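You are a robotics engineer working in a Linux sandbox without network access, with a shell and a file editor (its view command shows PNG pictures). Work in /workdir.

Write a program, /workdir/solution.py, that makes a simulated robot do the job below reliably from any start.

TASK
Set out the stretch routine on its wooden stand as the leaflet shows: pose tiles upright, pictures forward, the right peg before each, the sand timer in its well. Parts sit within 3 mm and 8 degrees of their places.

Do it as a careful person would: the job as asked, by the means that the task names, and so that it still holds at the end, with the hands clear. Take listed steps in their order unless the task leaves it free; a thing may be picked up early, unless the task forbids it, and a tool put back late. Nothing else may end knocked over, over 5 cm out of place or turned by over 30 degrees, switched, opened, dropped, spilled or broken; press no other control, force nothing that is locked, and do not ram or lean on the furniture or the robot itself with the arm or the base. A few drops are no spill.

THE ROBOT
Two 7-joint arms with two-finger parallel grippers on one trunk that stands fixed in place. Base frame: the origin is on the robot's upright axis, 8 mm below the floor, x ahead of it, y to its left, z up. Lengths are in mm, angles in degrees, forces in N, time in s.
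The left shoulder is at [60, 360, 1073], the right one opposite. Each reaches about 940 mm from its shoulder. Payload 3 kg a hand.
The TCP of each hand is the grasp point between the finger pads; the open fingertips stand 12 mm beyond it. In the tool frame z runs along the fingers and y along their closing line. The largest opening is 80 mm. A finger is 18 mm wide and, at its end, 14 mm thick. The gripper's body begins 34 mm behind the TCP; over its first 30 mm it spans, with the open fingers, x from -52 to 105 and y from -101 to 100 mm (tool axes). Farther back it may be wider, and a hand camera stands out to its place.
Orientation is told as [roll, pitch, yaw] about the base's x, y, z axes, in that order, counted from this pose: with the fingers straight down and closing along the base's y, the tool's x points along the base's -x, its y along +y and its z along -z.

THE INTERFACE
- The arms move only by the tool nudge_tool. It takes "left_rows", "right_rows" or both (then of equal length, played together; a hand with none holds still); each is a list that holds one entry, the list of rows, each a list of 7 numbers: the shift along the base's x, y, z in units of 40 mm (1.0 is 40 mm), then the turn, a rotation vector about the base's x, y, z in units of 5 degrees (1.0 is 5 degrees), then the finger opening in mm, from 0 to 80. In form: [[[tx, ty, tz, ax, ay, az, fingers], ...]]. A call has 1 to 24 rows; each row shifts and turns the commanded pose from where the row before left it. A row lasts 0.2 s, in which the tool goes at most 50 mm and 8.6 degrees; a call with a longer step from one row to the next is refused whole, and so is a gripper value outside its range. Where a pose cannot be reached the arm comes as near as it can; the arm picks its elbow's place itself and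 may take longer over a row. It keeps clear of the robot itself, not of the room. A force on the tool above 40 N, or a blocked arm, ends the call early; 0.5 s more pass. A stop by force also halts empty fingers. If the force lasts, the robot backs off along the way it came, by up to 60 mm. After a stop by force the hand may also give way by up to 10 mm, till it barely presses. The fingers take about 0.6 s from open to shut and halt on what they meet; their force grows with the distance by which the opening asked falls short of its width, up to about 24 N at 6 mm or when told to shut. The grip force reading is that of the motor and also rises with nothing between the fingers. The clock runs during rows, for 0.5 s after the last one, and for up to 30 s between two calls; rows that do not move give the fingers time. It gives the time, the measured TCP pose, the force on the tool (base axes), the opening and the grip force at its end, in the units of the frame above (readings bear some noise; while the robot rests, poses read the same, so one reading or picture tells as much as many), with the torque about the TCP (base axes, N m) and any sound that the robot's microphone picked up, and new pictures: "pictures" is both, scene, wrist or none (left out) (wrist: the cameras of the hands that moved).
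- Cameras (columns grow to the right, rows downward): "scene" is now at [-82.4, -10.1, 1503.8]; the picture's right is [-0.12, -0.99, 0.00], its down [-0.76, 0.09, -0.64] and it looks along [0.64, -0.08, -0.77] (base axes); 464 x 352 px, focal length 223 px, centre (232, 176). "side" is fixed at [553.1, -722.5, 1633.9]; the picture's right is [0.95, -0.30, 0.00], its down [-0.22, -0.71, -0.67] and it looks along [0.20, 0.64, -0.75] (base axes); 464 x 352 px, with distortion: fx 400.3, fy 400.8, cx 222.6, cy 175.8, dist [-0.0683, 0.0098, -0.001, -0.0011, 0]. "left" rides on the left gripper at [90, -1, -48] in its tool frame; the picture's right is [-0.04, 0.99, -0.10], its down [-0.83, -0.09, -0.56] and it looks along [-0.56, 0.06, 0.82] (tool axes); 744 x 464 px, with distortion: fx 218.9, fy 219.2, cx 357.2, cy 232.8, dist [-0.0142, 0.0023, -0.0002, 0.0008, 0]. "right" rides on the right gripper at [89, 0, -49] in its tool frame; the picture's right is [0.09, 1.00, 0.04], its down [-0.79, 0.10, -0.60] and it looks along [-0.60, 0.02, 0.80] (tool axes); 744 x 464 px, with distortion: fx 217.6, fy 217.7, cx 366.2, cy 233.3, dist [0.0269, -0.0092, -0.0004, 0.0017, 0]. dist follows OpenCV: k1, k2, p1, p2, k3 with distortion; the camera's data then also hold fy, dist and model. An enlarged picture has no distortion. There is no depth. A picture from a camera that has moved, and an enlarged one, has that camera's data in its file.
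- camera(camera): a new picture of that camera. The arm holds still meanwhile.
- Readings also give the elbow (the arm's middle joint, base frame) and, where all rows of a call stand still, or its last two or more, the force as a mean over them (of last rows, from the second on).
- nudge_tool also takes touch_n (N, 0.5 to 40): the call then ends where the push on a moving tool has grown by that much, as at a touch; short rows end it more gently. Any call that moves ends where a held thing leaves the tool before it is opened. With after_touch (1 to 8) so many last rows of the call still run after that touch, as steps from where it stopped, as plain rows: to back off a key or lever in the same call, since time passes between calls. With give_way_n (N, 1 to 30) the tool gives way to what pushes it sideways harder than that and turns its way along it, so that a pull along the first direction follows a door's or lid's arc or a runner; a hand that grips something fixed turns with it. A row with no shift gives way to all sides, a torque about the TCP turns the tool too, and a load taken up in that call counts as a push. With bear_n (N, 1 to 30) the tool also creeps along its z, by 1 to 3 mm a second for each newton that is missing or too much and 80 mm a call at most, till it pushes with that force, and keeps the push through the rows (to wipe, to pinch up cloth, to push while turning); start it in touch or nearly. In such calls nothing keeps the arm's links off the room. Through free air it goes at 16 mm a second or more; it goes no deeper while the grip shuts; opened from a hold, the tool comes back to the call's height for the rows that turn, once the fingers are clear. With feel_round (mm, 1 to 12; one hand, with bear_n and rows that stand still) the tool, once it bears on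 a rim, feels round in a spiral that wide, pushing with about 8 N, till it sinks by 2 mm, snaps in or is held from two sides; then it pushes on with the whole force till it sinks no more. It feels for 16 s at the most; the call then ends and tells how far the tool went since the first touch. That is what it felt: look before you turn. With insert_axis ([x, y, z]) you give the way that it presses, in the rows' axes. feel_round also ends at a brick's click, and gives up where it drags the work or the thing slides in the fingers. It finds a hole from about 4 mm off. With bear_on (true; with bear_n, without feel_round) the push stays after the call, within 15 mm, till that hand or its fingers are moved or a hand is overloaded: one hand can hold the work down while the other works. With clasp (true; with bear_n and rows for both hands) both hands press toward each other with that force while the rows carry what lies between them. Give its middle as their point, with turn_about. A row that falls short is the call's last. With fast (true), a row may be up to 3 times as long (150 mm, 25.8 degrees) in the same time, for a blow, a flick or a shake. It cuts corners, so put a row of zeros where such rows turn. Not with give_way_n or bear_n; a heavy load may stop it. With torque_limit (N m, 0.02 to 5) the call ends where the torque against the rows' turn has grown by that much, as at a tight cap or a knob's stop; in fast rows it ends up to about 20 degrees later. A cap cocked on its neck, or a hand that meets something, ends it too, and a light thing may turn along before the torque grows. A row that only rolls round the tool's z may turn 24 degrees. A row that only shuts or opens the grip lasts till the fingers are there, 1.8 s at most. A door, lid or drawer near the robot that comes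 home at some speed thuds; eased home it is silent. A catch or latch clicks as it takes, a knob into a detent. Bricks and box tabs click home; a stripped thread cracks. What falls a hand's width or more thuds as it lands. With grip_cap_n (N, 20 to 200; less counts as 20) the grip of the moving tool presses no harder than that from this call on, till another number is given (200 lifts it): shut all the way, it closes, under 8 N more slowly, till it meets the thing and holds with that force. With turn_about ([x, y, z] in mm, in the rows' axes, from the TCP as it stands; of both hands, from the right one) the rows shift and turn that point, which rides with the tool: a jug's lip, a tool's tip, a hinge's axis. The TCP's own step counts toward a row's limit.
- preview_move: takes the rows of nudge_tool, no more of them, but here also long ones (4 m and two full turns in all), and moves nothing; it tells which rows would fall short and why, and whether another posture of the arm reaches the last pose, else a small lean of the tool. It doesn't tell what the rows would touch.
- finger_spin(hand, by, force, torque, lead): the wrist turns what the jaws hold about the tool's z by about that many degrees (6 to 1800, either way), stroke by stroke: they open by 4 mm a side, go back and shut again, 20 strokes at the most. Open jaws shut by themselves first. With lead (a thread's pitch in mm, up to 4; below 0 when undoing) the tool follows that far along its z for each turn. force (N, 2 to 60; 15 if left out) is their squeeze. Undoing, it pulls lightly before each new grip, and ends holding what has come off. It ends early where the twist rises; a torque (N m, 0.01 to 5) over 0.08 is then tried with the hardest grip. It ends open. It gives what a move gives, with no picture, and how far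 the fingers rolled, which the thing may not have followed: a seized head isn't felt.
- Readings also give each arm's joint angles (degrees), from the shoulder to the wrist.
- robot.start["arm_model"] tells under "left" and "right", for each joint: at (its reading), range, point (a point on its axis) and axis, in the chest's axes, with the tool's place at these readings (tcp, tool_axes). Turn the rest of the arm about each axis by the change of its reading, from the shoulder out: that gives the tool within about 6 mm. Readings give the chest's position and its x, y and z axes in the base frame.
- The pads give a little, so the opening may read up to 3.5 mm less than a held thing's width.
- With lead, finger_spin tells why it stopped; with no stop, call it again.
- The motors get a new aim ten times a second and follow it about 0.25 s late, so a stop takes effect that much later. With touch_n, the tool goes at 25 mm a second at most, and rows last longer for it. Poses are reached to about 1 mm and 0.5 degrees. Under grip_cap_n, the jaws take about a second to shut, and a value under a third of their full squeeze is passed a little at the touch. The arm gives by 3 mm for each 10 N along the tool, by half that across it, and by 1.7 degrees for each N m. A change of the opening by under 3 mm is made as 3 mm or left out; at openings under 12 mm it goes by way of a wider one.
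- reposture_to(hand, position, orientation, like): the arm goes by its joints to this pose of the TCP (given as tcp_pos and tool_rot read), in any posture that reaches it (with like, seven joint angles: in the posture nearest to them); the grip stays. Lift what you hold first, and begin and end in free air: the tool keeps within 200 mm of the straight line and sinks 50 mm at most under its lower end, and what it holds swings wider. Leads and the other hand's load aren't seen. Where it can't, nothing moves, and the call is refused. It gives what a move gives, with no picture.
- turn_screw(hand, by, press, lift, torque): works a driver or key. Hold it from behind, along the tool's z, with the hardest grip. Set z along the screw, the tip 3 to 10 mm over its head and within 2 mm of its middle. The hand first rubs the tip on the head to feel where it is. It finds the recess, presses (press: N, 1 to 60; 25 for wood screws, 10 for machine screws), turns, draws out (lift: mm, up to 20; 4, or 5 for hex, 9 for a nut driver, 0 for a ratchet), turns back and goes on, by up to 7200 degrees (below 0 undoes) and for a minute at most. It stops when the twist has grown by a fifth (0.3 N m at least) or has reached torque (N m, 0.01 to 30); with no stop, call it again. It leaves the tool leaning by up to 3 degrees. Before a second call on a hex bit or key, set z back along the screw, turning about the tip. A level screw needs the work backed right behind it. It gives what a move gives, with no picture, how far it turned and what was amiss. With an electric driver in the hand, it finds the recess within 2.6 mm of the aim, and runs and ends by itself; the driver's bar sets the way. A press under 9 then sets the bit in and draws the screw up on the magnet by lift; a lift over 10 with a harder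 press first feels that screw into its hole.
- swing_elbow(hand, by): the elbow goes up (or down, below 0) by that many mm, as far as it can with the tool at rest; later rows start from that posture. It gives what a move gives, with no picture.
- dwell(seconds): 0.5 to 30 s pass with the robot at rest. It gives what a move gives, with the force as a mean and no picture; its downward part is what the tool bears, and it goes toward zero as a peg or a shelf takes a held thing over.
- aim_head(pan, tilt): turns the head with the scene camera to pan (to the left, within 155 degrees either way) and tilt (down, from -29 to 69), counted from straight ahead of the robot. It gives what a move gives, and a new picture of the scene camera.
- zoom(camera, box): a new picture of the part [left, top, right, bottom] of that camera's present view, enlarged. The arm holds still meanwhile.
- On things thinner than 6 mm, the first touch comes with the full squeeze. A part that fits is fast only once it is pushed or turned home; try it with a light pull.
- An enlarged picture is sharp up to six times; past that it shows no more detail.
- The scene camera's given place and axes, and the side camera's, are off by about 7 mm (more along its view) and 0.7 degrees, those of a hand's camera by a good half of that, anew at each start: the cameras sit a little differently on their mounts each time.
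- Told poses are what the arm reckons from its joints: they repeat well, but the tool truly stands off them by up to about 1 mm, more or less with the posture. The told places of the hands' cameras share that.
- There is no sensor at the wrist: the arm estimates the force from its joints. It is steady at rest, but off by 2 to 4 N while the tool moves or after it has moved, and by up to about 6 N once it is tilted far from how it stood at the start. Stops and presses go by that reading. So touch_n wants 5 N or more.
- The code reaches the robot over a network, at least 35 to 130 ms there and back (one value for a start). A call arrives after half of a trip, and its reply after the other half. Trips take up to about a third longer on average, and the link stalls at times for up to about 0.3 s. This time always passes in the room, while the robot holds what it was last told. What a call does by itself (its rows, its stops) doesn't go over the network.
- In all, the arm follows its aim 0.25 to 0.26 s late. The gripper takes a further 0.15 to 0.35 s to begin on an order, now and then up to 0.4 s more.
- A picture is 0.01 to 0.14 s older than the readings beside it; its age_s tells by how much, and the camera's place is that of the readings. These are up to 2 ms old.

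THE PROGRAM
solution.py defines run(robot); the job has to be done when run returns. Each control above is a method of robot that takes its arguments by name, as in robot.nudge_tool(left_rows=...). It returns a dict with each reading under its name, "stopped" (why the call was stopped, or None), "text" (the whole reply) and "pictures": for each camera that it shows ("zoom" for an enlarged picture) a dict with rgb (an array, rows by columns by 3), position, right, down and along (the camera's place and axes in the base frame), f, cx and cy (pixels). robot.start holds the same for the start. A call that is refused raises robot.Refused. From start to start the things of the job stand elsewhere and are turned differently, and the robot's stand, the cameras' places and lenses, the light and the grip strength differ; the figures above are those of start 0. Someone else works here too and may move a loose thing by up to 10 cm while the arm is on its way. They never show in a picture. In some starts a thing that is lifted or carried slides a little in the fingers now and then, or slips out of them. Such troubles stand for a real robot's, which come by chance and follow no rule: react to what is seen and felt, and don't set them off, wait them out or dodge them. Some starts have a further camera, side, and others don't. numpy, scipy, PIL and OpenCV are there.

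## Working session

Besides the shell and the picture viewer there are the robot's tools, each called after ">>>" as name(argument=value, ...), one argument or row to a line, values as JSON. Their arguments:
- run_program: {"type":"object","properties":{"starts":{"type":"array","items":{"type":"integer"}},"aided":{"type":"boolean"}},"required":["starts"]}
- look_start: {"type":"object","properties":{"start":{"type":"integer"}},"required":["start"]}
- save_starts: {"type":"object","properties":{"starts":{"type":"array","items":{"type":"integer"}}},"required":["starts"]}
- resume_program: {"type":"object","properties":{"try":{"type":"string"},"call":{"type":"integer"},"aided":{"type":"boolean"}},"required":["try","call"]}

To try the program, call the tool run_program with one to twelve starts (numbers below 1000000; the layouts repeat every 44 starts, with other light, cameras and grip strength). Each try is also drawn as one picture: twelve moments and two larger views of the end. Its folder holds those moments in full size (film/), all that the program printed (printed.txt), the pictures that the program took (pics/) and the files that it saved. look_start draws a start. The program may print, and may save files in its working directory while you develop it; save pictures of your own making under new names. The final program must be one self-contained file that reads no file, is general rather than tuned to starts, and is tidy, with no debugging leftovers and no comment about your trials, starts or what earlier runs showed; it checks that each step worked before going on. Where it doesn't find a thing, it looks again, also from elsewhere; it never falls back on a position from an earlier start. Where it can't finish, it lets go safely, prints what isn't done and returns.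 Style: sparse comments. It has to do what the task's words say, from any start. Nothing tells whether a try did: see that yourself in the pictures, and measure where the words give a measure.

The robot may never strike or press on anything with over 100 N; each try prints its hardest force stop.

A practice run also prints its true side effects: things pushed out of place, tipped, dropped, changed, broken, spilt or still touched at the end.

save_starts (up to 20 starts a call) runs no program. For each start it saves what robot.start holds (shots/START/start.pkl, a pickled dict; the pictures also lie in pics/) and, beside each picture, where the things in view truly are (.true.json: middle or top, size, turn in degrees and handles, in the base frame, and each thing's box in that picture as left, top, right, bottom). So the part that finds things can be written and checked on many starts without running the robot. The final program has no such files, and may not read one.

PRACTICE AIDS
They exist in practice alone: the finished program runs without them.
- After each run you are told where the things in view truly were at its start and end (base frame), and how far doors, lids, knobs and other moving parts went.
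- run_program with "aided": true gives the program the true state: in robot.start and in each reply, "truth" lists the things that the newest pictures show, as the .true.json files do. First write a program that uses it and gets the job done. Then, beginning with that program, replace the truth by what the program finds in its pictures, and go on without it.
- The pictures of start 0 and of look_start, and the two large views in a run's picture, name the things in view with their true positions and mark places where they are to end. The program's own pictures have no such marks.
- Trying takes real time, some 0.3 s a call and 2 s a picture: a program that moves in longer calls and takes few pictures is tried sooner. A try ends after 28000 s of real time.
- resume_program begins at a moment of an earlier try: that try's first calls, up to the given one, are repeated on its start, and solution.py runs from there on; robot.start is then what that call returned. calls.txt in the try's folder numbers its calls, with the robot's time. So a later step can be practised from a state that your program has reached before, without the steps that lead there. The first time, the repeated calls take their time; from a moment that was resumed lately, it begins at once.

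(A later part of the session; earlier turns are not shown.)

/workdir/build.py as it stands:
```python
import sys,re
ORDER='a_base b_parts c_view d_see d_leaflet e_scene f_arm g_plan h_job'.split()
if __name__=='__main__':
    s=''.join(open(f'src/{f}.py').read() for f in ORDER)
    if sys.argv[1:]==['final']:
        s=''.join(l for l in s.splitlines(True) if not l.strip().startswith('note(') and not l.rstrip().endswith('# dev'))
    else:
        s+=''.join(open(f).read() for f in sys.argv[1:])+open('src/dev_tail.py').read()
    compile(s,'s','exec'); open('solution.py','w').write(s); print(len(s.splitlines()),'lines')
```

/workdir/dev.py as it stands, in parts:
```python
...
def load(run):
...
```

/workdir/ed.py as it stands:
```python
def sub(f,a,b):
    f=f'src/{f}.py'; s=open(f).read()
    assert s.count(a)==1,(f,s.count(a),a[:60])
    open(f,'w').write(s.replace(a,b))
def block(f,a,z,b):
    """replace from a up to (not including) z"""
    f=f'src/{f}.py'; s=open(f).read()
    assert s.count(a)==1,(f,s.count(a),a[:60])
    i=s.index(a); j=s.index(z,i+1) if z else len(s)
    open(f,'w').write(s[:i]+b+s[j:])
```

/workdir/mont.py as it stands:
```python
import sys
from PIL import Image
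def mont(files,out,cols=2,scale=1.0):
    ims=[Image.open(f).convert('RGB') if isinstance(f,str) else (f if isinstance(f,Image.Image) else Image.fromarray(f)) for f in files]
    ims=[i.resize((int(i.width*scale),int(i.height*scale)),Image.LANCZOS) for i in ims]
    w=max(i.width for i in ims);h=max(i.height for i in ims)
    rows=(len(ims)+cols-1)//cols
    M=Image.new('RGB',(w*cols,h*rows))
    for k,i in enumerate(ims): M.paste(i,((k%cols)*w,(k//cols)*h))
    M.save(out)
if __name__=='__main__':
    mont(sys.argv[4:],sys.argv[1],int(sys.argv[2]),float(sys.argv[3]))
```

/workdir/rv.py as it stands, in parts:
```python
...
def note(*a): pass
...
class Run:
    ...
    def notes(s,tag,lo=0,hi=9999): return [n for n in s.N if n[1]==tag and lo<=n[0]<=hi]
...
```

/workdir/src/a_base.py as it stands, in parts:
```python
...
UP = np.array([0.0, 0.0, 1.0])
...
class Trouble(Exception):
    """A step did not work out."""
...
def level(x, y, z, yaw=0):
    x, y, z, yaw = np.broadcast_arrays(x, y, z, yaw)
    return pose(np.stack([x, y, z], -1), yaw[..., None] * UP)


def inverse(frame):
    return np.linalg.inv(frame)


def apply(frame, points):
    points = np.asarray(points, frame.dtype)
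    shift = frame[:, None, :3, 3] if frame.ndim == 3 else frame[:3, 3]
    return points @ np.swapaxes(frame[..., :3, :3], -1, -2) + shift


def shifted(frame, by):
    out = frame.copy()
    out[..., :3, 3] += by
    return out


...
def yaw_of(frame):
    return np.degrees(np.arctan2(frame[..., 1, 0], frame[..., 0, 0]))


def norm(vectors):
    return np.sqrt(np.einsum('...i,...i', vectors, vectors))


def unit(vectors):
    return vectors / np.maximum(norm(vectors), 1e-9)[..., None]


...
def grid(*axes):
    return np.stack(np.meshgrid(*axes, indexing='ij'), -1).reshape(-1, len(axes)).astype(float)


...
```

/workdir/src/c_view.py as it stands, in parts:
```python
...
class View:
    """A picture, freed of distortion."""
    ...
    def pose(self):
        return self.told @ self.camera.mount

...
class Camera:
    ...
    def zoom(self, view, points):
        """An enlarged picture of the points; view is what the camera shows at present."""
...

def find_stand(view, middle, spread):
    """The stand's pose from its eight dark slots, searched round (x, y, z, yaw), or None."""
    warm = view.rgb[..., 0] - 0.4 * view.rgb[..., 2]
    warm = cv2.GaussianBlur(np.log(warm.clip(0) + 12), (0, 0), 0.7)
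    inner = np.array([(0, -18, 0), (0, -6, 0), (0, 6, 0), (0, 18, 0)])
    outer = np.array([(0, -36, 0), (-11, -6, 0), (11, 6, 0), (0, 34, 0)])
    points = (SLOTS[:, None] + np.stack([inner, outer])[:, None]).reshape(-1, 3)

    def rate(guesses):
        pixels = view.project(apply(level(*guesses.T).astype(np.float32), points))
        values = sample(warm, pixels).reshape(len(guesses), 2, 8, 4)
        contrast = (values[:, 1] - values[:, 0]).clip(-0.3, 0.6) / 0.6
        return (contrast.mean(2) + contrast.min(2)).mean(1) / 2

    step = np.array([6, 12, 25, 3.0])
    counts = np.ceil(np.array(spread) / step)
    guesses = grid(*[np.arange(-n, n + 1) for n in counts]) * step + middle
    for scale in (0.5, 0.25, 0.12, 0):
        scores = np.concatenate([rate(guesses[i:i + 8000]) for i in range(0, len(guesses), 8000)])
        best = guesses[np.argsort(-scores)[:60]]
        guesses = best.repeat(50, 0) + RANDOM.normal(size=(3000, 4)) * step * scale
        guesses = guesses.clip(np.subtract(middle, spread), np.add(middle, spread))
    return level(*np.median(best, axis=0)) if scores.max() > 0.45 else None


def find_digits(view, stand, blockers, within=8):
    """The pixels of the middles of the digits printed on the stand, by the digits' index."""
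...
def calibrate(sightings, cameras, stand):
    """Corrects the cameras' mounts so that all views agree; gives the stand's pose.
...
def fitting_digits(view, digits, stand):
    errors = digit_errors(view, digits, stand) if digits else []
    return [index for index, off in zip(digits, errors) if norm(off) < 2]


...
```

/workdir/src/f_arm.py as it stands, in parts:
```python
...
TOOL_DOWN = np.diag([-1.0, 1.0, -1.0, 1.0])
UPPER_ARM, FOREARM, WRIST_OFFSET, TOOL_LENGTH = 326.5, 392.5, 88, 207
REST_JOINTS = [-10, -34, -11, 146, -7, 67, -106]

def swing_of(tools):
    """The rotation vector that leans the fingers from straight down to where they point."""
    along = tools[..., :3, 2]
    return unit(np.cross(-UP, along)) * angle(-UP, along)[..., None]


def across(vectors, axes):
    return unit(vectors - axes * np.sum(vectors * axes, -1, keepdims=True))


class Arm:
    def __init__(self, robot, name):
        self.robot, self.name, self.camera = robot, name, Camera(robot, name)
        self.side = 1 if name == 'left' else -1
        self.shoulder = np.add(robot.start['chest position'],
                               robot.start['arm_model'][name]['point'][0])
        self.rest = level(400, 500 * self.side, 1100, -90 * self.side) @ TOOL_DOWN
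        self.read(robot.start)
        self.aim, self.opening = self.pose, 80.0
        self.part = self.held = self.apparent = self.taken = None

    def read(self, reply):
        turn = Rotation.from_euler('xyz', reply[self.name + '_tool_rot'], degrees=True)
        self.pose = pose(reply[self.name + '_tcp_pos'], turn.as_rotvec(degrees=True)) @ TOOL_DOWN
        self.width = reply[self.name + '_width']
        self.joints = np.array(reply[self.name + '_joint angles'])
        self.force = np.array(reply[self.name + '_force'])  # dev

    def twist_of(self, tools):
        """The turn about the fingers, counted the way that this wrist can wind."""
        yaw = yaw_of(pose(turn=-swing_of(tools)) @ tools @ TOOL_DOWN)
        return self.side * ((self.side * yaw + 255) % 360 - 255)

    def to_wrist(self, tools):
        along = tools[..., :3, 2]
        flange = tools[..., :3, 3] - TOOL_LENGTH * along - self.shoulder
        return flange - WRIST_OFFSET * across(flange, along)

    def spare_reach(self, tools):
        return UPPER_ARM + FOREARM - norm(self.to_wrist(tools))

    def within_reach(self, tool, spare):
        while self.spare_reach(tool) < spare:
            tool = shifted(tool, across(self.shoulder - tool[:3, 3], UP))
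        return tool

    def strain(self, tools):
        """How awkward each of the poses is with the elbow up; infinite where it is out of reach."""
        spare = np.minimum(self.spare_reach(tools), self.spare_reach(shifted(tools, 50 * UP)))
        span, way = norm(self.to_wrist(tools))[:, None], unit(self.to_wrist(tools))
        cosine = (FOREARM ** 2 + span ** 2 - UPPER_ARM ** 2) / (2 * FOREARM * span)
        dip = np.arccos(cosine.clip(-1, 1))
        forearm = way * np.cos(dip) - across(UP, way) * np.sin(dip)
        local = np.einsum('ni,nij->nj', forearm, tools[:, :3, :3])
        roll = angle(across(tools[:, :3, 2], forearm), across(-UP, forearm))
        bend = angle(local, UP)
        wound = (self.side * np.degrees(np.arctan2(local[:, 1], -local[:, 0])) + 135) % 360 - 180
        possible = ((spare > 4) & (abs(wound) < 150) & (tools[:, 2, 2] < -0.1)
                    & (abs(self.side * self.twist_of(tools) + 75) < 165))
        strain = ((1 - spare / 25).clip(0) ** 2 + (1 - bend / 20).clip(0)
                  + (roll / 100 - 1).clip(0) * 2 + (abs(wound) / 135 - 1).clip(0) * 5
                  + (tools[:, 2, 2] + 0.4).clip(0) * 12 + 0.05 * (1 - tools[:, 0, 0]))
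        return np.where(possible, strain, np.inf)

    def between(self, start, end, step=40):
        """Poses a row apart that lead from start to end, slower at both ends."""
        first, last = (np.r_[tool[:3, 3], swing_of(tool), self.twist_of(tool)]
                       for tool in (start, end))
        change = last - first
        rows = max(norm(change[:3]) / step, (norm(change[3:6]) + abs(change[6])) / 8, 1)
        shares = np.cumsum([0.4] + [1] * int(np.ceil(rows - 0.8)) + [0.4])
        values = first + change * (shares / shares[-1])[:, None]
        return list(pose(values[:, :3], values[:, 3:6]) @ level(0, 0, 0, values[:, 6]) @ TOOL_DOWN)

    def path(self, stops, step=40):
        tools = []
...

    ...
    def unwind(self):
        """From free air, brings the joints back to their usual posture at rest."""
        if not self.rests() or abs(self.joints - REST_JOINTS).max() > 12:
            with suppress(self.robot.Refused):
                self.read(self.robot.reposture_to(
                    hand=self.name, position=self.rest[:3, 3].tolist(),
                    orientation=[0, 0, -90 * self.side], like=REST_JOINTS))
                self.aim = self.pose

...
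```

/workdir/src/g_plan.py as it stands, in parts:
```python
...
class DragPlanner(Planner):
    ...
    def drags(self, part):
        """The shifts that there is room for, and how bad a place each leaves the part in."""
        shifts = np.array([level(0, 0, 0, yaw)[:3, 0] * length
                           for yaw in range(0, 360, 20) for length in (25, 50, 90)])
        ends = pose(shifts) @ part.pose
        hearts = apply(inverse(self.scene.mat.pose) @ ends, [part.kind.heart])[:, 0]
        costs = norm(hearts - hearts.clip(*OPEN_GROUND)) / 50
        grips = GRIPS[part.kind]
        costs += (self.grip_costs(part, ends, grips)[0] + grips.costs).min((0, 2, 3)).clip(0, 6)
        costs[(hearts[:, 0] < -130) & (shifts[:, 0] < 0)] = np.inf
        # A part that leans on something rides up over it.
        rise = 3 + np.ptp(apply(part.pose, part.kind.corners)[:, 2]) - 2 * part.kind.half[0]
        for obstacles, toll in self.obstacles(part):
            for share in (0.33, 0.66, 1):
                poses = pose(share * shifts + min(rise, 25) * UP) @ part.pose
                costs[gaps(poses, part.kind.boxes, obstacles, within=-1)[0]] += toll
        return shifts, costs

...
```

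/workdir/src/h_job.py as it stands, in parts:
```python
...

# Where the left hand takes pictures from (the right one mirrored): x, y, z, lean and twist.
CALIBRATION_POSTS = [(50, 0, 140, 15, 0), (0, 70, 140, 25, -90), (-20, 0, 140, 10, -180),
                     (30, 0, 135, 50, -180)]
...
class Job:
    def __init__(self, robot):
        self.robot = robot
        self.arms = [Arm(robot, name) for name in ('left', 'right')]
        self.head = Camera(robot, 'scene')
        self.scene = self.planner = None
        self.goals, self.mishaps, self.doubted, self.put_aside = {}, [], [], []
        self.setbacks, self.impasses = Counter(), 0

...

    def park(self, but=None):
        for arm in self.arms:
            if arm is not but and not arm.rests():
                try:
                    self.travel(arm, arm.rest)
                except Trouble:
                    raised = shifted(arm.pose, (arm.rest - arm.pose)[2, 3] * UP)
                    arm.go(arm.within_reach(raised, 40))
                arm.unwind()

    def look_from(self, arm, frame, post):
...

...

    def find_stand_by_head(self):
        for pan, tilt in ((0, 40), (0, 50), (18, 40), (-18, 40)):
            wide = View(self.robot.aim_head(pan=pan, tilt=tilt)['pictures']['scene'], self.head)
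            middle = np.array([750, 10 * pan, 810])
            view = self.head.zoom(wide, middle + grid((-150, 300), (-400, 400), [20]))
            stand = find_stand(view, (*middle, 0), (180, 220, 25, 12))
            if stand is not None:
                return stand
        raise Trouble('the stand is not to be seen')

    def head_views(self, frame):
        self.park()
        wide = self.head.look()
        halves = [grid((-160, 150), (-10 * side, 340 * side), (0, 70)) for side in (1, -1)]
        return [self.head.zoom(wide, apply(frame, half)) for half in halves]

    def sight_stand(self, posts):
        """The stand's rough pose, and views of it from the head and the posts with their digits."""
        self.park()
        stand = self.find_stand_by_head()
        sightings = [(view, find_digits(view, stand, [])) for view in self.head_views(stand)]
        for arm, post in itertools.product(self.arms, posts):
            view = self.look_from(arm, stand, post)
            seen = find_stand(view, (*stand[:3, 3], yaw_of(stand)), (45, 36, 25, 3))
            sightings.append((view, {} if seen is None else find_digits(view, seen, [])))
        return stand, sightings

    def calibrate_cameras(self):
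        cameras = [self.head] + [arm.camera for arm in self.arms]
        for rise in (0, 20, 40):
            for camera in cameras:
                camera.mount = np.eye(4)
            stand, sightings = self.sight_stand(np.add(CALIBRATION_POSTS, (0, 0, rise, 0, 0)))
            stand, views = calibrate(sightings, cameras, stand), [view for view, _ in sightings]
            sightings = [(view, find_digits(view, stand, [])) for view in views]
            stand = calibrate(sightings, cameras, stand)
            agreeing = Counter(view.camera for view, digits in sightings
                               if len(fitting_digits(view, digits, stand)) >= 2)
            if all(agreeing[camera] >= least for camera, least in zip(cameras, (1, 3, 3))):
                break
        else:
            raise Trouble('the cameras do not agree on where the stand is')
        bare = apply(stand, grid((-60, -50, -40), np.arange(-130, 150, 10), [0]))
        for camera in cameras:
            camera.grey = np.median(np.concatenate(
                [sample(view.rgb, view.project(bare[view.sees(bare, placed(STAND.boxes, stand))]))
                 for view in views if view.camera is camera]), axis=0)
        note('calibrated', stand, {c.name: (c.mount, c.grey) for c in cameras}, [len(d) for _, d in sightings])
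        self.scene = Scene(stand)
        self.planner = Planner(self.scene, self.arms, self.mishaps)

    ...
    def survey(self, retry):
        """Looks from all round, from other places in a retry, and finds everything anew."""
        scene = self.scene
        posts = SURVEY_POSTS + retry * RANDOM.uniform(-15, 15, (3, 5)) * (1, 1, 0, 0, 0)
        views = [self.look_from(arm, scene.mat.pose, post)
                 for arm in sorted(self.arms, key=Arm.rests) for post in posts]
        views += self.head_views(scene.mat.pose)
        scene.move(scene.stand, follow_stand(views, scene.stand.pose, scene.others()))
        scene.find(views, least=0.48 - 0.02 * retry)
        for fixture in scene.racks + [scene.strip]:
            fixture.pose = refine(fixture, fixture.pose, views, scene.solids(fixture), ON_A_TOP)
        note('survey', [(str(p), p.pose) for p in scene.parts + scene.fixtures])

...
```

>>> save_starts(
  starts=[448,492,536,452,496,540,458,502,546,473,517,561,477,521,565,476,520,464,508,453],
)

```text
shots/448: start.pkl, pics/000_scene.true.json, pics/000_right.true.json, pics/000_left.true.json, pics/000_side.true.json
shots/492: start.pkl, pics/000_scene.true.json, pics/000_right.true.json, pics/000_left.true.json, pics/000_side.true.json
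shots/536: start.pkl, pics/000_scene.true.json, pics/000_right.true.json, pics/000_left.true.json, pics/000_side.true.json
shots/452: start.pkl, pics/000_scene.true.json, pics/000_right.true.json, pics/000_left.true.json, pics/000_side.true.json
shots/496: start.pkl, pics/000_scene.true.json, pics/000_right.true.json, pics/000_left.true.json, pics/000_side.true.json
shots/540: start.pkl, pics/000_scene.true.json, pics/000_right.true.json, pics/000_left.true.json, pics/000_side.true.json
shots/458: start.pkl, pics/000_scene.true.json, pics/000_right.true.json, pics/000_left.true.json, pics/000_side.true.json
shots/502: start.pkl, pics/000_scene.true.json, pics/000_right.true.json, pics/000_left.true.json, pics/000_side.true.json
shots/546: start.pkl, pics/000_scene.true.json, pics/000_right.true.json, pics/000_left.true.json, pics/000_side.true.json
shots/473: start.pkl, pics/000_scene.true.json, pics/000_right.true.json, pics/000_left.true.json, pics/000_side.true.json
shots/517: start.pkl, pics/000_scene.true.json, pics/000_right.true.json, pics/000_left.true.json, pics/000_side.true.json
shots/561: start.pkl, pics/000_scene.true.json, pics/000_right.true.json, pics/000_left.true.json, pics/000_side.true.json
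shots/477: start.pkl, pics/000_scene.true.json, pics/000_right.true.json, pics/000_left.true.json, pics/000_side.true.json
shots/521: start.pkl, pics/000_scene.true.json, pics/000_right.true.json, pics/000_left.true.json, pics/000_side.true.json
shots/565: start.pkl, pics/000_scene.true.json, pics/000_right.true.json, pics/000_left.true.json, pics/000_side.true.json
shots/476: start.pkl, pics/000_scene.true.json, pics/000_right.true.json, pics/000_left.true.json, pics/000_side.true.json
shots/520: start.pkl, pics/000_scene.true.json, pics/000_right.true.json, pics/000_left.true.json, pics/000_side.true.json
shots/464: start.pkl, pics/000_scene.true.json, pics/000_right.true.json, pics/000_left.true.json, pics/000_side.true.json
shots/508: start.pkl, pics/000_scene.true.json, pics/000_right.true.json, pics/000_left.true.json, pics/000_side.true.json
shots/453: start.pkl, pics/000_scene.true.json, pics/000_right.true.json, pics/000_left.true.json, pics/000_side.true.json
```

```bash
cd /workdir && cat > tmp/t80.py <<'EOF'
import pickle,json,glob,os,numpy as np
for s in sorted(int(x) for x in os.listdir('shots') if int(x)>31):
    d=pickle.load(open(f'shots/{s}/start.pkl','rb')); T={}
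    for f in glob.glob(f'shots/{s}/pics/*.true.json'):
        t=json.load(open(f)); t=t if isinstance(t,list) else t.get('things',t)
        for x in t:
            if 'tile' in x['name']: T[x['name']]=[v for k,v in x.items() if k.startswith('middle')][0]
    print(f"{s}/{s%44}:{d['head pan, tilt'][0]:.0f}",np.mean(list(T.values()),0)[:2].round().astype(int),end='; ')
EOF
python tmp/t80.py
```

```text
Traceback (most recent call last):
  File "/workdir/tmp/t80.py", line 7, in <module>
    if 'tile' in x['name']: T[x['name']]=[v for k,v in x.items() if k.startswith('middle')][0]
                                         ~~~~~~~~~~~~~~~~~~~~~~~~~~~~~~~~~~~~~~~~~~~~~~~~~~^^^
IndexError: list index out of range
```

```bash
cd /workdir && head -c 250 shots/32/pics/000_side.true.json; echo; sed -i "s/\[v for k,v in x.items() if k.startswith('middle')\]\[0\]/[v for k,v in x.items() if isinstance(v,list) and len(v)==3][0]/" tmp/t80.py && python tmp/t80.py; python mont.py tmp/a.png 3 1 runs/026_start32/pics/{000_scene,007_scene,011_scene}.png
```

```text
{"time_s": 0.0, "things": [{"name": "cobra pose tile", "centre": [397.0, 752.0, 843.0], "size": [52.0, 8.0, 72.0], "yaw": 137.0, "tilt": 0, "foot_top_z": [807.0, 879.0], "box": [208, 112, 215, 140]}, {"name": "left twist pose tile", "centre": [355.0,
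32/32:34 [560 557]; 76/32:0 [790  -2]; 120/32:-2 [790  -2]; 164/32:35 [560 557]; 208/32:0 [790  -2]; 252/32:1 [790  -2]; 296/32:-2 [790  -2]; 340/32:-0 [790  -2]; 384/32:-2 [790  -2]; 428/32:2 [790  -2]; 448/8:-1 [821 -56]; 452/12:5 [806 -27]; 453/13:8 [797  79]; 458/18:3 [823  70]; 464/24:-12 [ 765 -157]; 472/32:-6 [790  -2]; 473/33:3 [828  57]; 476/36:-2 [798 -68]; 477/37:3 [812  75]; 492/8:-4 [821 -55]; 496/12:-3 [806 -27]; 502/18:6 [823  70]; 508/24:-7 [ 765 -157]; 516/32:0 [790  -2]; 517/33:2 [828  57]; 520/36:-6 [798 -68]; 521/37:8 [812  75]; 536/8:-4 [821 -56]; 540/12:-3 [806 -27]; 546/18:2 [823  70]; 560/32:6 [790  -2]; 561/33:0 [828  57]; 565/37:6 [812  75]; 604/32:7 [790  -2]; 648/32:-11 [790  -2]; 692/32:-0 [790  -2]; 736/32:2 [790  -2]; 780/32:-4 [790  -2]; 824/32:2 [790  -2]; 868/32:-2 [790  -2]; 912/32:1 [790  -2]; 956/32:2 [790  -2]; 1000/32:0 [790  -2]; 1044/32:9 [790  -2]; 1088/32:8 [790  -2]; 1132/32:0 [790  -2]; 
```

View /workdir/tmp/a.png

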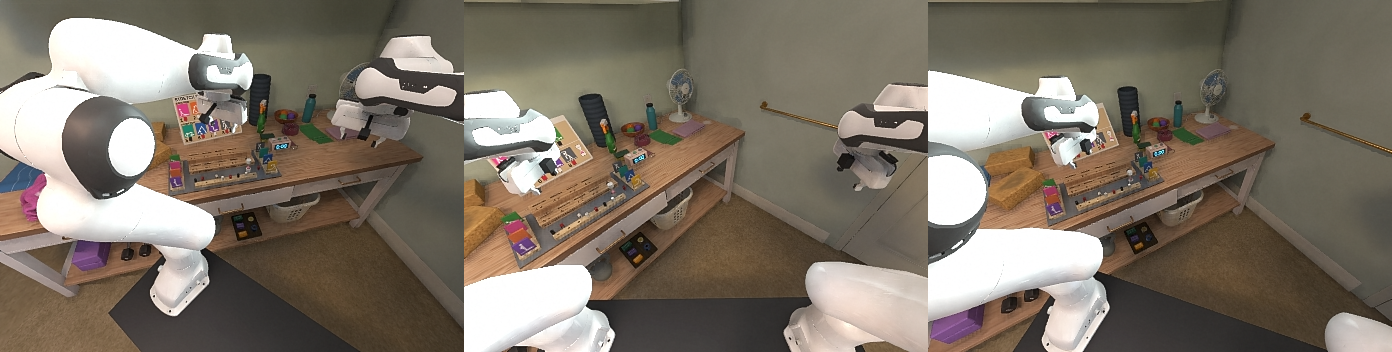

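```bash
cd /workdir && cat > tmp/e3.py <<'EOF'
import sys; sys.path.insert(0,'.')
from ed import *
sub('c_view','''def find_stand(view, middle, spread):
    """The stand's pose from its eight dark slots, searched round (x, y, z, yaw), or None."""''',
'''def find_stand(view, near, spread):
    """The stand's pose by its eight dark slots, within (x, y, z, yaw) of a given one, or None."""''')
sub('c_view','apply(level(*guesses.T).astype(np.float32), points)','apply((near @ level(*guesses.T)).astype(np.float32), points)')
sub('c_view','for n in counts]) * step + middle','for n in counts]) * step')
sub('c_view','guesses.clip(np.subtract(middle, spread), np.add(middle, spread))','guesses.clip(np.negative(spread), spread)')
sub('c_view','''    return level(*np.median(best, axis=0)) if''','''    note('slots', scores.max())
    return near @ level(*np.median(best, axis=0)) if''')

sub('f_arm','''REST_JOINTS = [-10, -34, -11, 146, -7, 67, -106]''','''REACH, FOLDED = 940, 250
REST_JOINTS = (-10, -34, -11, 146, -7, 67, -106)''')
sub('f_arm','''        self.rest = level(400, 500 * self.side, 1100, -90 * self.side) @ TOOL_DOWN
''','''        self.face(0)
''')
sub('f_arm','''    def read(self, reply):''','''    def face(self, bearing):
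        """Notes which way the work lies; an arm on that side rests farther out, clear of it."""
        out, axis = max(self.side * bearing, 0), pose(self.shoulder)
        self.bearing, self.rest_joints = bearing, np.subtract(REST_JOINTS, (0, 0, out, 0, 0, 0, 0))
        self.rest = (axis @ level(0, 0, 0, self.side * out) @ inverse(axis)
                     @ level(400, 500 * self.side, 1100, -90 * self.side) @ TOOL_DOWN)

    def read(self, reply):''')
sub('f_arm','''        """The turn about the fingers, counted the way that this wrist can wind."""
        yaw = yaw_of(pose(turn=-swing_of(tools)) @ tools @ TOOL_DOWN)
''','''        """The turn about the fingers, counted from the bearing the way that this wrist can wind."""
        yaw = yaw_of(pose(turn=-swing_of(tools)) @ tools @ TOOL_DOWN) - self.bearing
''')
sub('f_arm','''            tool = shifted(tool, across(self.shoulder - tool[:3, 3], UP))
''','''            tool = shifted(tool, across(self.shoulder - tool[:3, 3], UP))
        while norm(self.to_wrist(tool)) < FOLDED + spare:
            tool = shifted(tool, across(tool[:3, 3] - self.shoulder, UP))
''')
sub('f_arm','''        spare = np.minimum(self.spare_reach(tools), self.spare_reach(shifted(tools, 50 * UP)))
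        span, way = norm(self.to_wrist(tools))[:, None], unit(self.to_wrist(tools))
''','''        spans = norm(self.to_wrist(np.array([tools, shifted(tools, 50 * UP)])))
        spare = np.minimum(UPPER_ARM + FOREARM - spans, spans - FOLDED).min(0)
        span, way = spans[0, :, None], unit(self.to_wrist(tools))
''')
sub('f_arm','''swing_of(tool), self.twist_of(tool)]''','''swing_of(tool), self.twist_of(tool) + self.bearing]''')
sub('f_arm','abs(self.joints - REST_JOINTS)','abs(self.joints - self.rest_joints)')
sub('f_arm','''                    orientation=[0, 0, -90 * self.side], like=REST_JOINTS))''',
'''                    orientation=[0, 0, float(yaw_of(self.rest @ TOOL_DOWN))],
                    like=self.rest_joints.tolist()))''')
sub('g_plan','(shifts[:, 0] < 0)]','(shifts @ self.scene.mat.pose[:3, 0] < 0)]')

sub('h_job','''# Where the left hand takes pictures from (the right one mirrored): x, y, z, lean and twist.
''','''BEARINGS = (0, 45, -45, 22, -22, 68, -68, 90, -90)
# Where the left hand takes pictures from (the right one mirrored): x, y, z, lean and twist.
''')
sub('h_job','''        self.arms = [Arm(robot, name)''','''        self.arms = self.both_arms = [Arm(robot, name)''')
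sub('h_job','''    def park(self, but=None):
        for arm in self.arms:''','''    def park(self, but=None):
        for arm in self.both_arms:''')
block('h_job','    def find_stand_by_head(self):','    def head_views','''    def face_stand(self):
        """Looks round for the stand and picks the arms that reach it; gives its rough pose."""
        for (tilt, turn), bearing in itertools.product(((40, 12), (50, 30)), BEARINGS):
            wide = View(self.robot.aim_head(pan=bearing, tilt=tilt)['pictures']['scene'], self.head)
            ahead = level(0, 0, 0, bearing) @ pose((750, 0, 810))
            view = self.head.zoom(wide, apply(ahead, grid((-150, 300), (-400, 400), [20])))
            stand = find_stand(view, ahead, (180, 220, 25, turn))
            if stand is not None:
                for arm in self.both_arms:
                    arm.face(bearing)
                away = {arm: norm((stand[:3, 3] - arm.shoulder)[:2]) for arm in self.both_arms}
                self.arms = [arm for arm in away if away[arm] <= max(min(away.values()), REACH)]
                return stand
        raise Trouble('the stand is not to be seen')

''')
block('h_job','    def sight_stand(self, posts):','        else:\n            raise Trouble(\'the cameras do not','''    def sight_stand(self, stand, posts):
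        """Views of the stand from the head and from the posts, each with the digits in it."""
        sightings = [(view, find_digits(view, stand, [])) for view in self.head_views(stand)]
        for arm, post in itertools.product(self.arms, posts):
            view = self.look_from(arm, stand, post)
            seen = find_stand(view, stand, (45, 36, 25, 3))
            sightings.append((view, {} if seen is None else find_digits(view, seen, [])))
        return sightings

    def calibrate_cameras(self):
        for rise in (0, 20, 40):
            self.park()
            stand = self.face_stand()
            cameras = [self.head] + [arm.camera for arm in self.arms]
            sightings = self.sight_stand(stand, np.add(CALIBRATION_POSTS, (0, 0, rise, 0, 0)))
            stand, views = calibrate(sightings, cameras, stand), [view for view, _ in sightings]
            sightings = [(view, find_digits(view, stand, [])) for view in views]
            stand = calibrate(sightings, cameras, stand)
            agreeing = Counter(view.camera for view, digits in sightings
                               if len(fitting_digits(view, digits, stand)) >= 2)
            if all(agreeing[camera] >= least for camera, least in zip(cameras, (1, 3, 3))):
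                break
            for camera in cameras:
                camera.mount = np.eye(4)
''')
sub('h_job','''        views = [self.look_from(arm, scene.mat.pose, post)
''','''        if len(self.arms) == 1:
            posts = np.concatenate([posts * (1, -1, 1, 1, 1), posts[::-1]])
        views = [self.look_from(arm, scene.mat.pose, post)
''')
EOF
python tmp/e3.py && python build.py && cat > tmp/t81.py <<'EOF'
import sys,glob; sys.path.insert(0,'.')
from rv import *
class Rb: pass
m=[]
for r in sorted(glob.glob('runs/02[45]_*')):
    L=pickle.load(open(r+'/log.pkl','rb')); rb=Rb(); rb.start=L[0][2]; A=[Arm(rb,n) for n in('left','right')]; s=[]
    for l in L:
        if 'left_tcp_pos' in l[2]:
            for a in A: a.read(l[2]); s.append((norm(a.to_wrist(a.pose)),a.joints[3]))
    m.append(min(s))
print(np.round(sorted(m)[:6]).tolist())
EOF
python tmp/t81.py
```

```text
2014 lines
[[282.0, 153.0], [289.0, 156.0], [302.0, 154.0], [308.0, 152.0], [308.0, 152.0], [312.0, 151.0]]
```

>>> run_program(
  starts=[32,164,76],
)

```text
start 32: the program ran to its end; ended at 1329 s after 747 calls; force stops 0; side effects: none; picture: runs/030_start32/film.png
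truly, at the start (base frame, mm): cobra pose tile middle [397.0, 752.0, 843.0], turned 137.0 degrees; left twist pose tile middle [355.0, 706.0, 843.0], turned 137.0 degrees; right twist pose tile middle [681.0, 317.0, 843.0], turned -43.0 degrees; half plank pose tile middle [440.0, 797.0, 843.0], turned -43.0 degrees; child pose tile middle [766.0, 408.0, 843.0], turned 137.0 degrees; down dog pose tile middle [724.0, 362.0, 843.0], turned -41.0 degrees; tall kneeling pose tile middle [313.0, 661.0, 843.0], turned -42.0 degrees; side bend pose tile middle [808.0, 453.0, 843.0], turned -43.0 degrees; breath peg middle [426.0, 591.0, 811.0], turned -44.0 degrees; breath peg middle [473.0, 495.0, 825.0], turned -43.0 degrees; breath peg middle [566.0, 409.0, 825.0], turned 123.0 degrees; breath peg middle [385.0, 601.0, 825.0], turned 89.0 degrees; breath peg middle [535.0, 437.0, 825.0], turned -43.0 degrees; breath peg middle [652.0, 379.0, 821.0], turned -72.0 degrees; breath peg middle [482.0, 538.0, 811.0], turned 139.0 degrees; breath peg middle [504.0, 466.0, 825.0], turned -43.0 degrees
truly, at the end (base frame, mm): cobra pose tile middle [524.0, 731.0, 876.0], turned -43.0 degrees; left twist pose tile middle [579.0, 680.0, 876.0], turned -44.0 degrees; right twist pose tile middle [632.0, 630.0, 876.0], turned -43.0 degrees; half plank pose tile middle [686.0, 579.0, 876.0], turned -43.0 degrees; child pose tile middle [481.0, 684.0, 848.0], turned -43.0 degrees; down dog pose tile middle [535.0, 633.0, 848.0], turned -43.0 degrees; tall kneeling pose tile middle [589.0, 583.0, 848.0], turned -43.0 degrees; side bend pose tile middle [643.0, 532.0, 848.0], turned -43.0 degrees; breath peg middle [620.0, 509.0, 831.0], turned -13.0 degrees; breath peg middle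 [610.0, 606.0, 859.0], turned 62.0 degrees; breath peg middle [556.0, 657.0, 859.0], turned 123.0 degrees; breath peg middle [459.0, 660.0, 831.0], turned 61.0 degrees; breath peg middle [665.0, 556.0, 859.0], turned -46.0 degrees; breath peg middle [513.0, 610.0, 831.0], turned -78.0 degrees; breath peg middle [567.0, 559.0, 831.0], turned -179.0 degrees; breath peg middle [503.0, 707.0, 859.0], turned -13.0 degrees
the black peg does not seem to be where it was
the left arm did not get there: out of reach
the white peg does not seem to be where it was
the white sand timer does not seem to be where it was
the red peg does not seem to be where it was
real 1871 in calls 1375 cpu 442

start 164: the program ran to its end; ended at 1476 s after 931 calls; force stops 0; side effects: none; picture: runs/030_start164/film.png
truly, at the start (base frame, mm): cobra pose tile middle [397.0, 752.0, 839.0], turned 137.0 degrees; left twist pose tile middle [355.0, 706.0, 839.0], turned 137.0 degrees; right twist pose tile middle [681.0, 317.0, 839.0], turned -43.0 degrees; half plank pose tile middle [439.0, 797.0, 839.0], turned -43.0 degrees; child pose tile middle [766.0, 408.0, 839.0], turned 137.0 degrees; down dog pose tile middle [723.0, 363.0, 839.0], turned -41.0 degrees; tall kneeling pose tile middle [313.0, 661.0, 839.0], turned -42.0 degrees; side bend pose tile middle [808.0, 453.0, 839.0], turned -43.0 degrees; breath peg middle [426.0, 591.0, 806.0], turned -44.0 degrees; breath peg middle [473.0, 495.0, 821.0], turned -43.0 degrees; breath peg middle [566.0, 409.0, 821.0], turned 123.0 degrees; breath peg middle [385.0, 601.0, 821.0], turned 89.0 degrees; breath peg middle [535.0, 437.0, 821.0], turned -43.0 degrees; breath peg middle [651.0, 379.0, 817.0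], turned -72.0 degrees; breath peg middle [481.0, 538.0, 806.0], turned 139.0 degrees; breath peg middle [504.0, 466.0, 821.0], turned -43.0 degrees
truly, at the end (base frame, mm): cobra pose tile middle [523.0, 731.0, 872.0], turned -43.0 degrees; left twist pose tile middle [578.0, 680.0, 872.0], turned -43.0 degrees; right twist pose tile middle [632.0, 630.0, 872.0], turned -43.0 degrees; half plank pose tile middle [686.0, 580.0, 872.0], turned -43.0 degrees; child pose tile middle [480.0, 684.0, 844.0], turned -43.0 degrees; down dog pose tile middle [535.0, 633.0, 844.0], turned -43.0 degrees; tall kneeling pose tile middle [589.0, 583.0, 844.0], turned -44.0 degrees; side bend pose tile middle [642.0, 533.0, 844.0], turned -44.0 degrees; breath peg middle [426.0, 591.0, 806.0], turned -44.0 degrees; breath peg middle [610.0, 606.0, 855.0], turned 62.0 degrees; breath peg middle [556.0, 657.0, 855.0], turned 123.0 degrees; breath peg middle [462.0, 660.0, 830.0], turned 91.0 degrees; breath peg middle [664.0, 556.0, 855.0], turned -46.0 degrees; breath peg middle [513.0, 610.0, 827.0], turned -65.0 degrees; breath peg middle [566.0, 560.0, 827.0], turned 152.0 degrees; breath peg middle [502.0, 707.0, 855.0], turned -73.0 degrees
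the black peg does not seem to be where it was
the black peg does not go into its seat
the left arm did not get there: out of reach
the left arm did not get there: out of reach
the left arm did not get there: out of reach
the left arm did not get there: out of reach
the left arm did not get there: out of reach
the left arm did not get there: out of reach
the left arm did not get there: out of reach
the left arm did not get there: out of reach
the left arm did not get there: out of reach
the left arm did not get there: out of reach
the left arm did not get there: out of reach
the left arm did not get there: out of reach
the left arm did not get there: out of reach
the left arm did not get there: out of reach
the left arm did not get there: out of reach
the left arm did not get there: out of reach
the left arm did not get there: out of reach
the left arm did not get there: out of reach
the left arm did not get there: out of reach
the left arm did not get there: out of reach
the left arm did not get there: out of reach
the left arm did not get there: out of reach
the left arm did not get there: out of reach
not done: the black peg is not in its place
not done: the red peg is not in its place
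not done: the white sand timer is not in its place
real 2007 in calls 1568 cpu 384

start 76: the program ran to its end; ended at 1357 s after 768 calls; force stops 0; side effects: none; picture: runs/030_start76/film.png
truly, at the start (base frame, mm): cobra pose tile middle [812.0, 250.0, 843.0], turned 92.0 degrees; left twist pose tile middle [751.0, 248.0, 843.0], turned 92.0 degrees; right twist pose tile middle [706.0, -257.0, 843.0], turned -88.0 degrees; half plank pose tile middle [874.0, 253.0, 843.0], turned -88.0 degrees; child pose tile middle [830.0, -253.0, 843.0], turned 92.0 degrees; down dog pose tile middle [768.0, -255.0, 843.0], turned -86.0 degrees; tall kneeling pose tile middle [689.0, 246.0, 843.0], turned -87.0 degrees; side bend pose tile middle [892.0, -251.0, 843.0], turned -88.0 degrees; breath peg middle [719.0, 116.0, 810.0], turned -89.0 degrees; breath peg middle [685.0, 15.0, 825.0], turned -88.0 degrees; breath peg middle [689.0, -111.0, 825.0], turned 78.0 degrees; breath peg middle [697.0, 152.0, 825.0], turned 44.0 degrees; breath peg middle [687.0, -69.0, 825.0], turned -88.0 degrees; breath peg middle [729.0, -193.0, 821.0], turned -117.0 degrees; breath peg middle [721.0, 40.0, 810.0], turned 94.0 degrees; breath peg middle [686.0, -27.0, 825.0], turned -88.0 degrees
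truly, at the end (base frame, mm): cobra pose tile middle [887.0, 147.0, 876.0], turned -89.0 degrees; left twist pose tile middle [889.0, 72.0, 876.0], turned -88.0 degrees; right twist pose tile middle [892.0, -2.0, 876.0], turned -88.0 degrees; half plank pose tile middle [894.0, -75.0, 876.0], turned -88.0 degrees; child pose tile middle [823.0, 144.0, 848.0], turned -88.0 degrees; down dog pose tile middle [825.0, 70.0, 848.0], turned -88.0 degrees; tall kneeling pose tile middle [828.0, -4.0, 848.0], turned -88.0 degrees; side bend pose tile middle [831.0, -78.0, 848.0], turned -88.0 degrees; breath peg middle [799.0, -79.0, 831.0], turned -73.0 degrees; breath peg middle [860.0, -3.0, 859.0], turned -92.0 degrees; breath peg middle [857.0, 71.0, 859.0], turned 79.0 degrees; breath peg middle [791.0, 143.0, 831.0], turned 30.0 degrees; breath peg middle [863.0, -77.0, 859.0], turned -73.0 degrees; breath peg middle [794.0, 69.0, 831.0], turned 152.0 degrees; breath peg middle [796.0, -5.0, 831.0], turned 92.0 degrees; breath peg middle [855.0, 145.0, 859.0], turned -85.0 degrees
the black peg does not seem to be where it was
real 1684 in calls 1390 cpu 248
```

```bash
cd /workdir && python summ.py 030_start32 | cut -c1-220; python summ.py 030_start164 | cut -c1-330 | head -6; cat > tmp/t82.py <<'EOF'
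import sys,pickle,numpy as np
r='runs/'+sys.argv[1]; L=pickle.load(open(r+'/log.pkl','rb')); N=pickle.load(open(r+'/notes.pkl','rb'))
for c in [n[0] for n in N if n[1]=='trouble' and 'get there' in n[2]][:int(sys.argv[2])]:
    for i in range(c-int(sys.argv[3]),c+1):
        n,k,p,_=L[i]
        if n in('nudge_tool','reposture_to'): print(i,n[:5],len(k.get('left_rows',[[]])[0]),*[np.round(p.get(x,[])).astype(int).tolist() for x in('left_tcp_pos','left_tool_rot','left_joint angles')],p.get('text','').split('time_s')[0][:150].replace('\n',' '))
    print()
EOF
python tmp/t82.py 030_start32 1 8; python tmp/t82.py 030_start164 2 5
```

```text
== 030_start32
230 red peg c1.2 l w14 l10 ->stand !235 the black peg does not seem to be where it was [survey 253 missing []]
384 black peg c4.6 l w14 l25 ->stand g(1,12.6) FAIL FAIL 1 ok !423 the left arm did not get there: out of reach [survey 440 missing []]
493 white peg c10.3 l w14 l0 ->stand !500 the white peg does not seem to be where it was [survey 521 missing []]
521 white peg c11.3 l w34 l15 ->stand !526 the white sand timer does not seem to be where it was [survey 544 missing []]
544 white peg c11.7 l w34 l15 ->stand !549 the red peg does not seem to be where it was [survey 569 missing []]
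650 red peg c5.6 l w14 l25 ->strip g(0,12.6) 15 PECK2 ok
== 030_start164
284 black peg c1.1 l w14 l29 ->stand !291 the black peg does not seem to be where it was [survey 312 missing []]
388 black peg c4.7 l w14 l25 ->stand g(0,12.9) FAIL FAIL 14 PECK14 PECK13 PECK12 PECK7 PECK7 FAIL !434 the black peg does not go into its seat [survey 455 missing []]
481 black peg c4.6 l w14 l25 ->stand g(0,12.5) FAIL 12 8 PECK6 PECK4 ok !519 the left arm did not get there: out of reach [survey 538 missing []]
623 red peg c10.4 l w14 l0 ->stand !628 the left arm did not get there: out of reach !643 the left arm did not get there: out of reach !657 the left arm did not get there: out of reach !671 the left arm did not get there: out of reach !687 the left arm did not get there: out of reach !703 the left arm did not get there: out of r
415 nudge 4 [593, 373, 872] [0, 63, -119] [94, 85, -68, 137, 45, 18, -116] 
416 nudge 6 [593, 373, 858] [0, 63, -118] [93, 86, -67, 137, 46, 17, -115] 
419 nudge 4 [593, 373, 858] [0, 63, -119] [93, 86, -67, 137, 46, 17, -115] 
420 nudge 8 [592, 373, 839] [0, 63, -118] [92, 87, -65, 135, 46, 17, -112] 
421 nudge 2 [592, 373, 839] [0, 63, -118] [92, 87, -65, 136, 46, 17, -112] 
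422 nudge 6 [592, 374, 868] [0, 63, -118] [94, 85, -68, 137, 44, 17, -114] 
423 nudge 4 [593, 373, 868] [0, 63, -118] [93, 84, -68, 137, 44, 17, -114] 

514 nudge 4 [446, 660, 856] [0, 49, -178] [-101, 38, 40, 150, -48, -29, -201] 
515 nudge 6 [446, 660, 851] [0, 49, -178] [-99, 38, 39, 150, -48, -30, -202] 
516 nudge 22 [446, 659, 850] [0, 49, -178] [-99, 38, 38, 150, -48, -31, -201] 
517 nudge 4 [448, 659, 848] [0, 50, -178] [-98, 39, 37, 149, -48, -32, -202] 
518 nudge 2 [446, 660, 848] [0, 49, -177] [-98, 39, 37, 150, -47, -32, -202] 
519 nudge 5 [446, 660, 869] [0, 49, -177] [-101, 35, 41, 150, -51, -30, -197] 

623 nudge 6 [560, 554, 872] [0, 65, -133] [56, 46, -67, 134, -147, 20, 26] 
625 nudge 4 [560, 554, 880] [0, 65, -133] [58, 46, -69, 134, -148, 19, 26] 
626 nudge 2 [560, 554, 880] [0, 65, -133] [58, 46, -69, 134, -148, 19, 26] 
627 nudge 24 [464, 589, 880] [11, -11, 1] [22, 33, -63, 126, -127, -33, 105] 
628 nudge 13 [458, 591, 879] [8, -11, 9] [16, 30, -56, 123, -136, -33, 119] 
```

```bash
cd /workdir && python tmp/t82.py 030_start164 3 14 | tail -10; python - <<'EOF'
import pickle,numpy as np
for r in ('030_start32','030_start164'):
    L=pickle.load(open(f'runs/{r}/log.pkl','rb')); N=pickle.load(open(f'runs/{r}/notes.pkl','rb'))
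    print(r,[round(float(n[2]),2) for n in N if n[1]=='slots'])
    for n in N:
        if n[1] in('gripped','put'):
            j=np.round(L[n[0]][2].get('left_joint angles',[0]*7)).astype(int)
            if j[5]<10 or abs(j[2])>55 or abs(j[4])>100: print(' ',n[0],n[1],n[2][:9],j.tolist(),int(L[n[0]][2]['left_elbow'][2]),end=';')
    print()
EOF
python mont.py tmp/a.png 3 0.8 $(ls runs/030_start32/pics/*_{scene,zoom}.png | sort | sed -n '6,8p')
```

```text
629 nudge 24 [564, 572, 912] [20, 0, -45] [7, 31, -34, 103, -164, -33, 103] 
631 nudge 15 [576, 488, 949] [0, 30, -133] [41, 30, -58, 111, -165, -28, 28] 
633 nudge 7 [591, 395, 950] [0, 30, -133] [54, 36, -62, 108, -164, -33, 38] 
635 nudge 11 [405, 654, 949] [0, 30, -133] [36, 11, -86, 136, -141, -17, -34] 
636 nudge 4 [407, 654, 949] [0, 30, -133] [38, 11, -86, 136, -141, -16, -34] 
638 nudge 6 [489, 569, 949] [0, 30, -133] [50, 26, -85, 131, -132, -23, -21] 
640 nudge 7 [532, 735, 949] [0, 30, -133] [3, 36, -57, 104, -126, -32, -34] 
642 nudge 17 [464, 727, 979] [8, 23, -113] [-16, 20, -31, 106, -164, -33, 10] 
643 nudge 6 [463, 726, 984] [8, 24, -113] [-16, 19, -32, 107, -164, -32, 10] 

030_start32 [0.16, 0.75, 0.98, 1.0, 1.0, 1.0]
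  162 put teal tile [28, 39, -65, 128, 52, 46, -26] 1295;  196 gripped purple ti [12, -10, -71, 162, -34, 13, -158] 1388;  287 gripped white peg [45, 24, -44, 145, 9, 5, -138] 1338;  301 put white peg [7, 23, -33, 133, 27, 9, -181] 1336;  312 gripped white peg [54, 33, -73, 145, 78, 52, 42] 1323;  339 gripped black peg [57, 30, -53, 152, 17, -7, -136] 1321;  354 put black peg [25, 34, -39, 125, 17, 4, -154] 1296;  366 gripped black peg [33, 44, -68, 134, 54, 59, -29] 1277;  394 gripped black peg [47, 76, -75, 93, 55, 60, 59] 1126;  402 put black peg [74, 99, -76, 163, 156, 87, -209] 1006;  406 put black peg [74, 99, -81, 164, 152, 88, -209] 1011;  420 put black peg [92, 87, -65, 135, 46, 17, -112] 1052;  465 put black peg [-102, 41, 49, 126, -145, -7, -98] 1277;  491 put red peg [-43, 17, 13, 137, -109, 24, -46] 1351;  620 put white peg [12, 23, -26, 139, -140, 43, -6] 1335;  705 put red peg [5, 24, -20, 131, -18, 9, -128] 1328;
030_start164 [0.18, 0.64, 1.0, 1.0, 1.0, 0.74]
  164 gripped purple ti [14, -8, -72, 162, -31, 12, -159] 1389;  210 gripped red peg [44, 28, -63, 142, 82, 54, 39] 1333;  238 gripped white peg [37, 22, -40, 144, -13, 5, -120] 1342;  253 put white peg [6, 24, -32, 133, 26, 9, -180] 1334;  265 gripped white peg [51, 31, -70, 144, 76, 50, 42] 1328;  343 gripped black peg [33, 20, -45, 142, -84, 5, -55] 1349;  358 put black peg [8, 29, -28, 124, -32, 5, -116] 1314;  405 put black peg [74, 99, -76, 163, 156, 86, -208] 1004;  409 put black peg [73, 98, -80, 164, 152, 87, -209] 1014;  431 put black peg [91, 83, -66, 135, 57, 20, -126] 1079;  498 put black peg [-98, 30, 52, 161, -24, -33, -210] 1321;  517 put black peg [-98, 39, 37, 149, -48, -32, -202] 1277;  563 put red peg [-9, 19, -22, 135, -110, 14, -39] 1346;  621 put white peg [53, 50, -62, 133, -146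, 23, 28] 1245;
```

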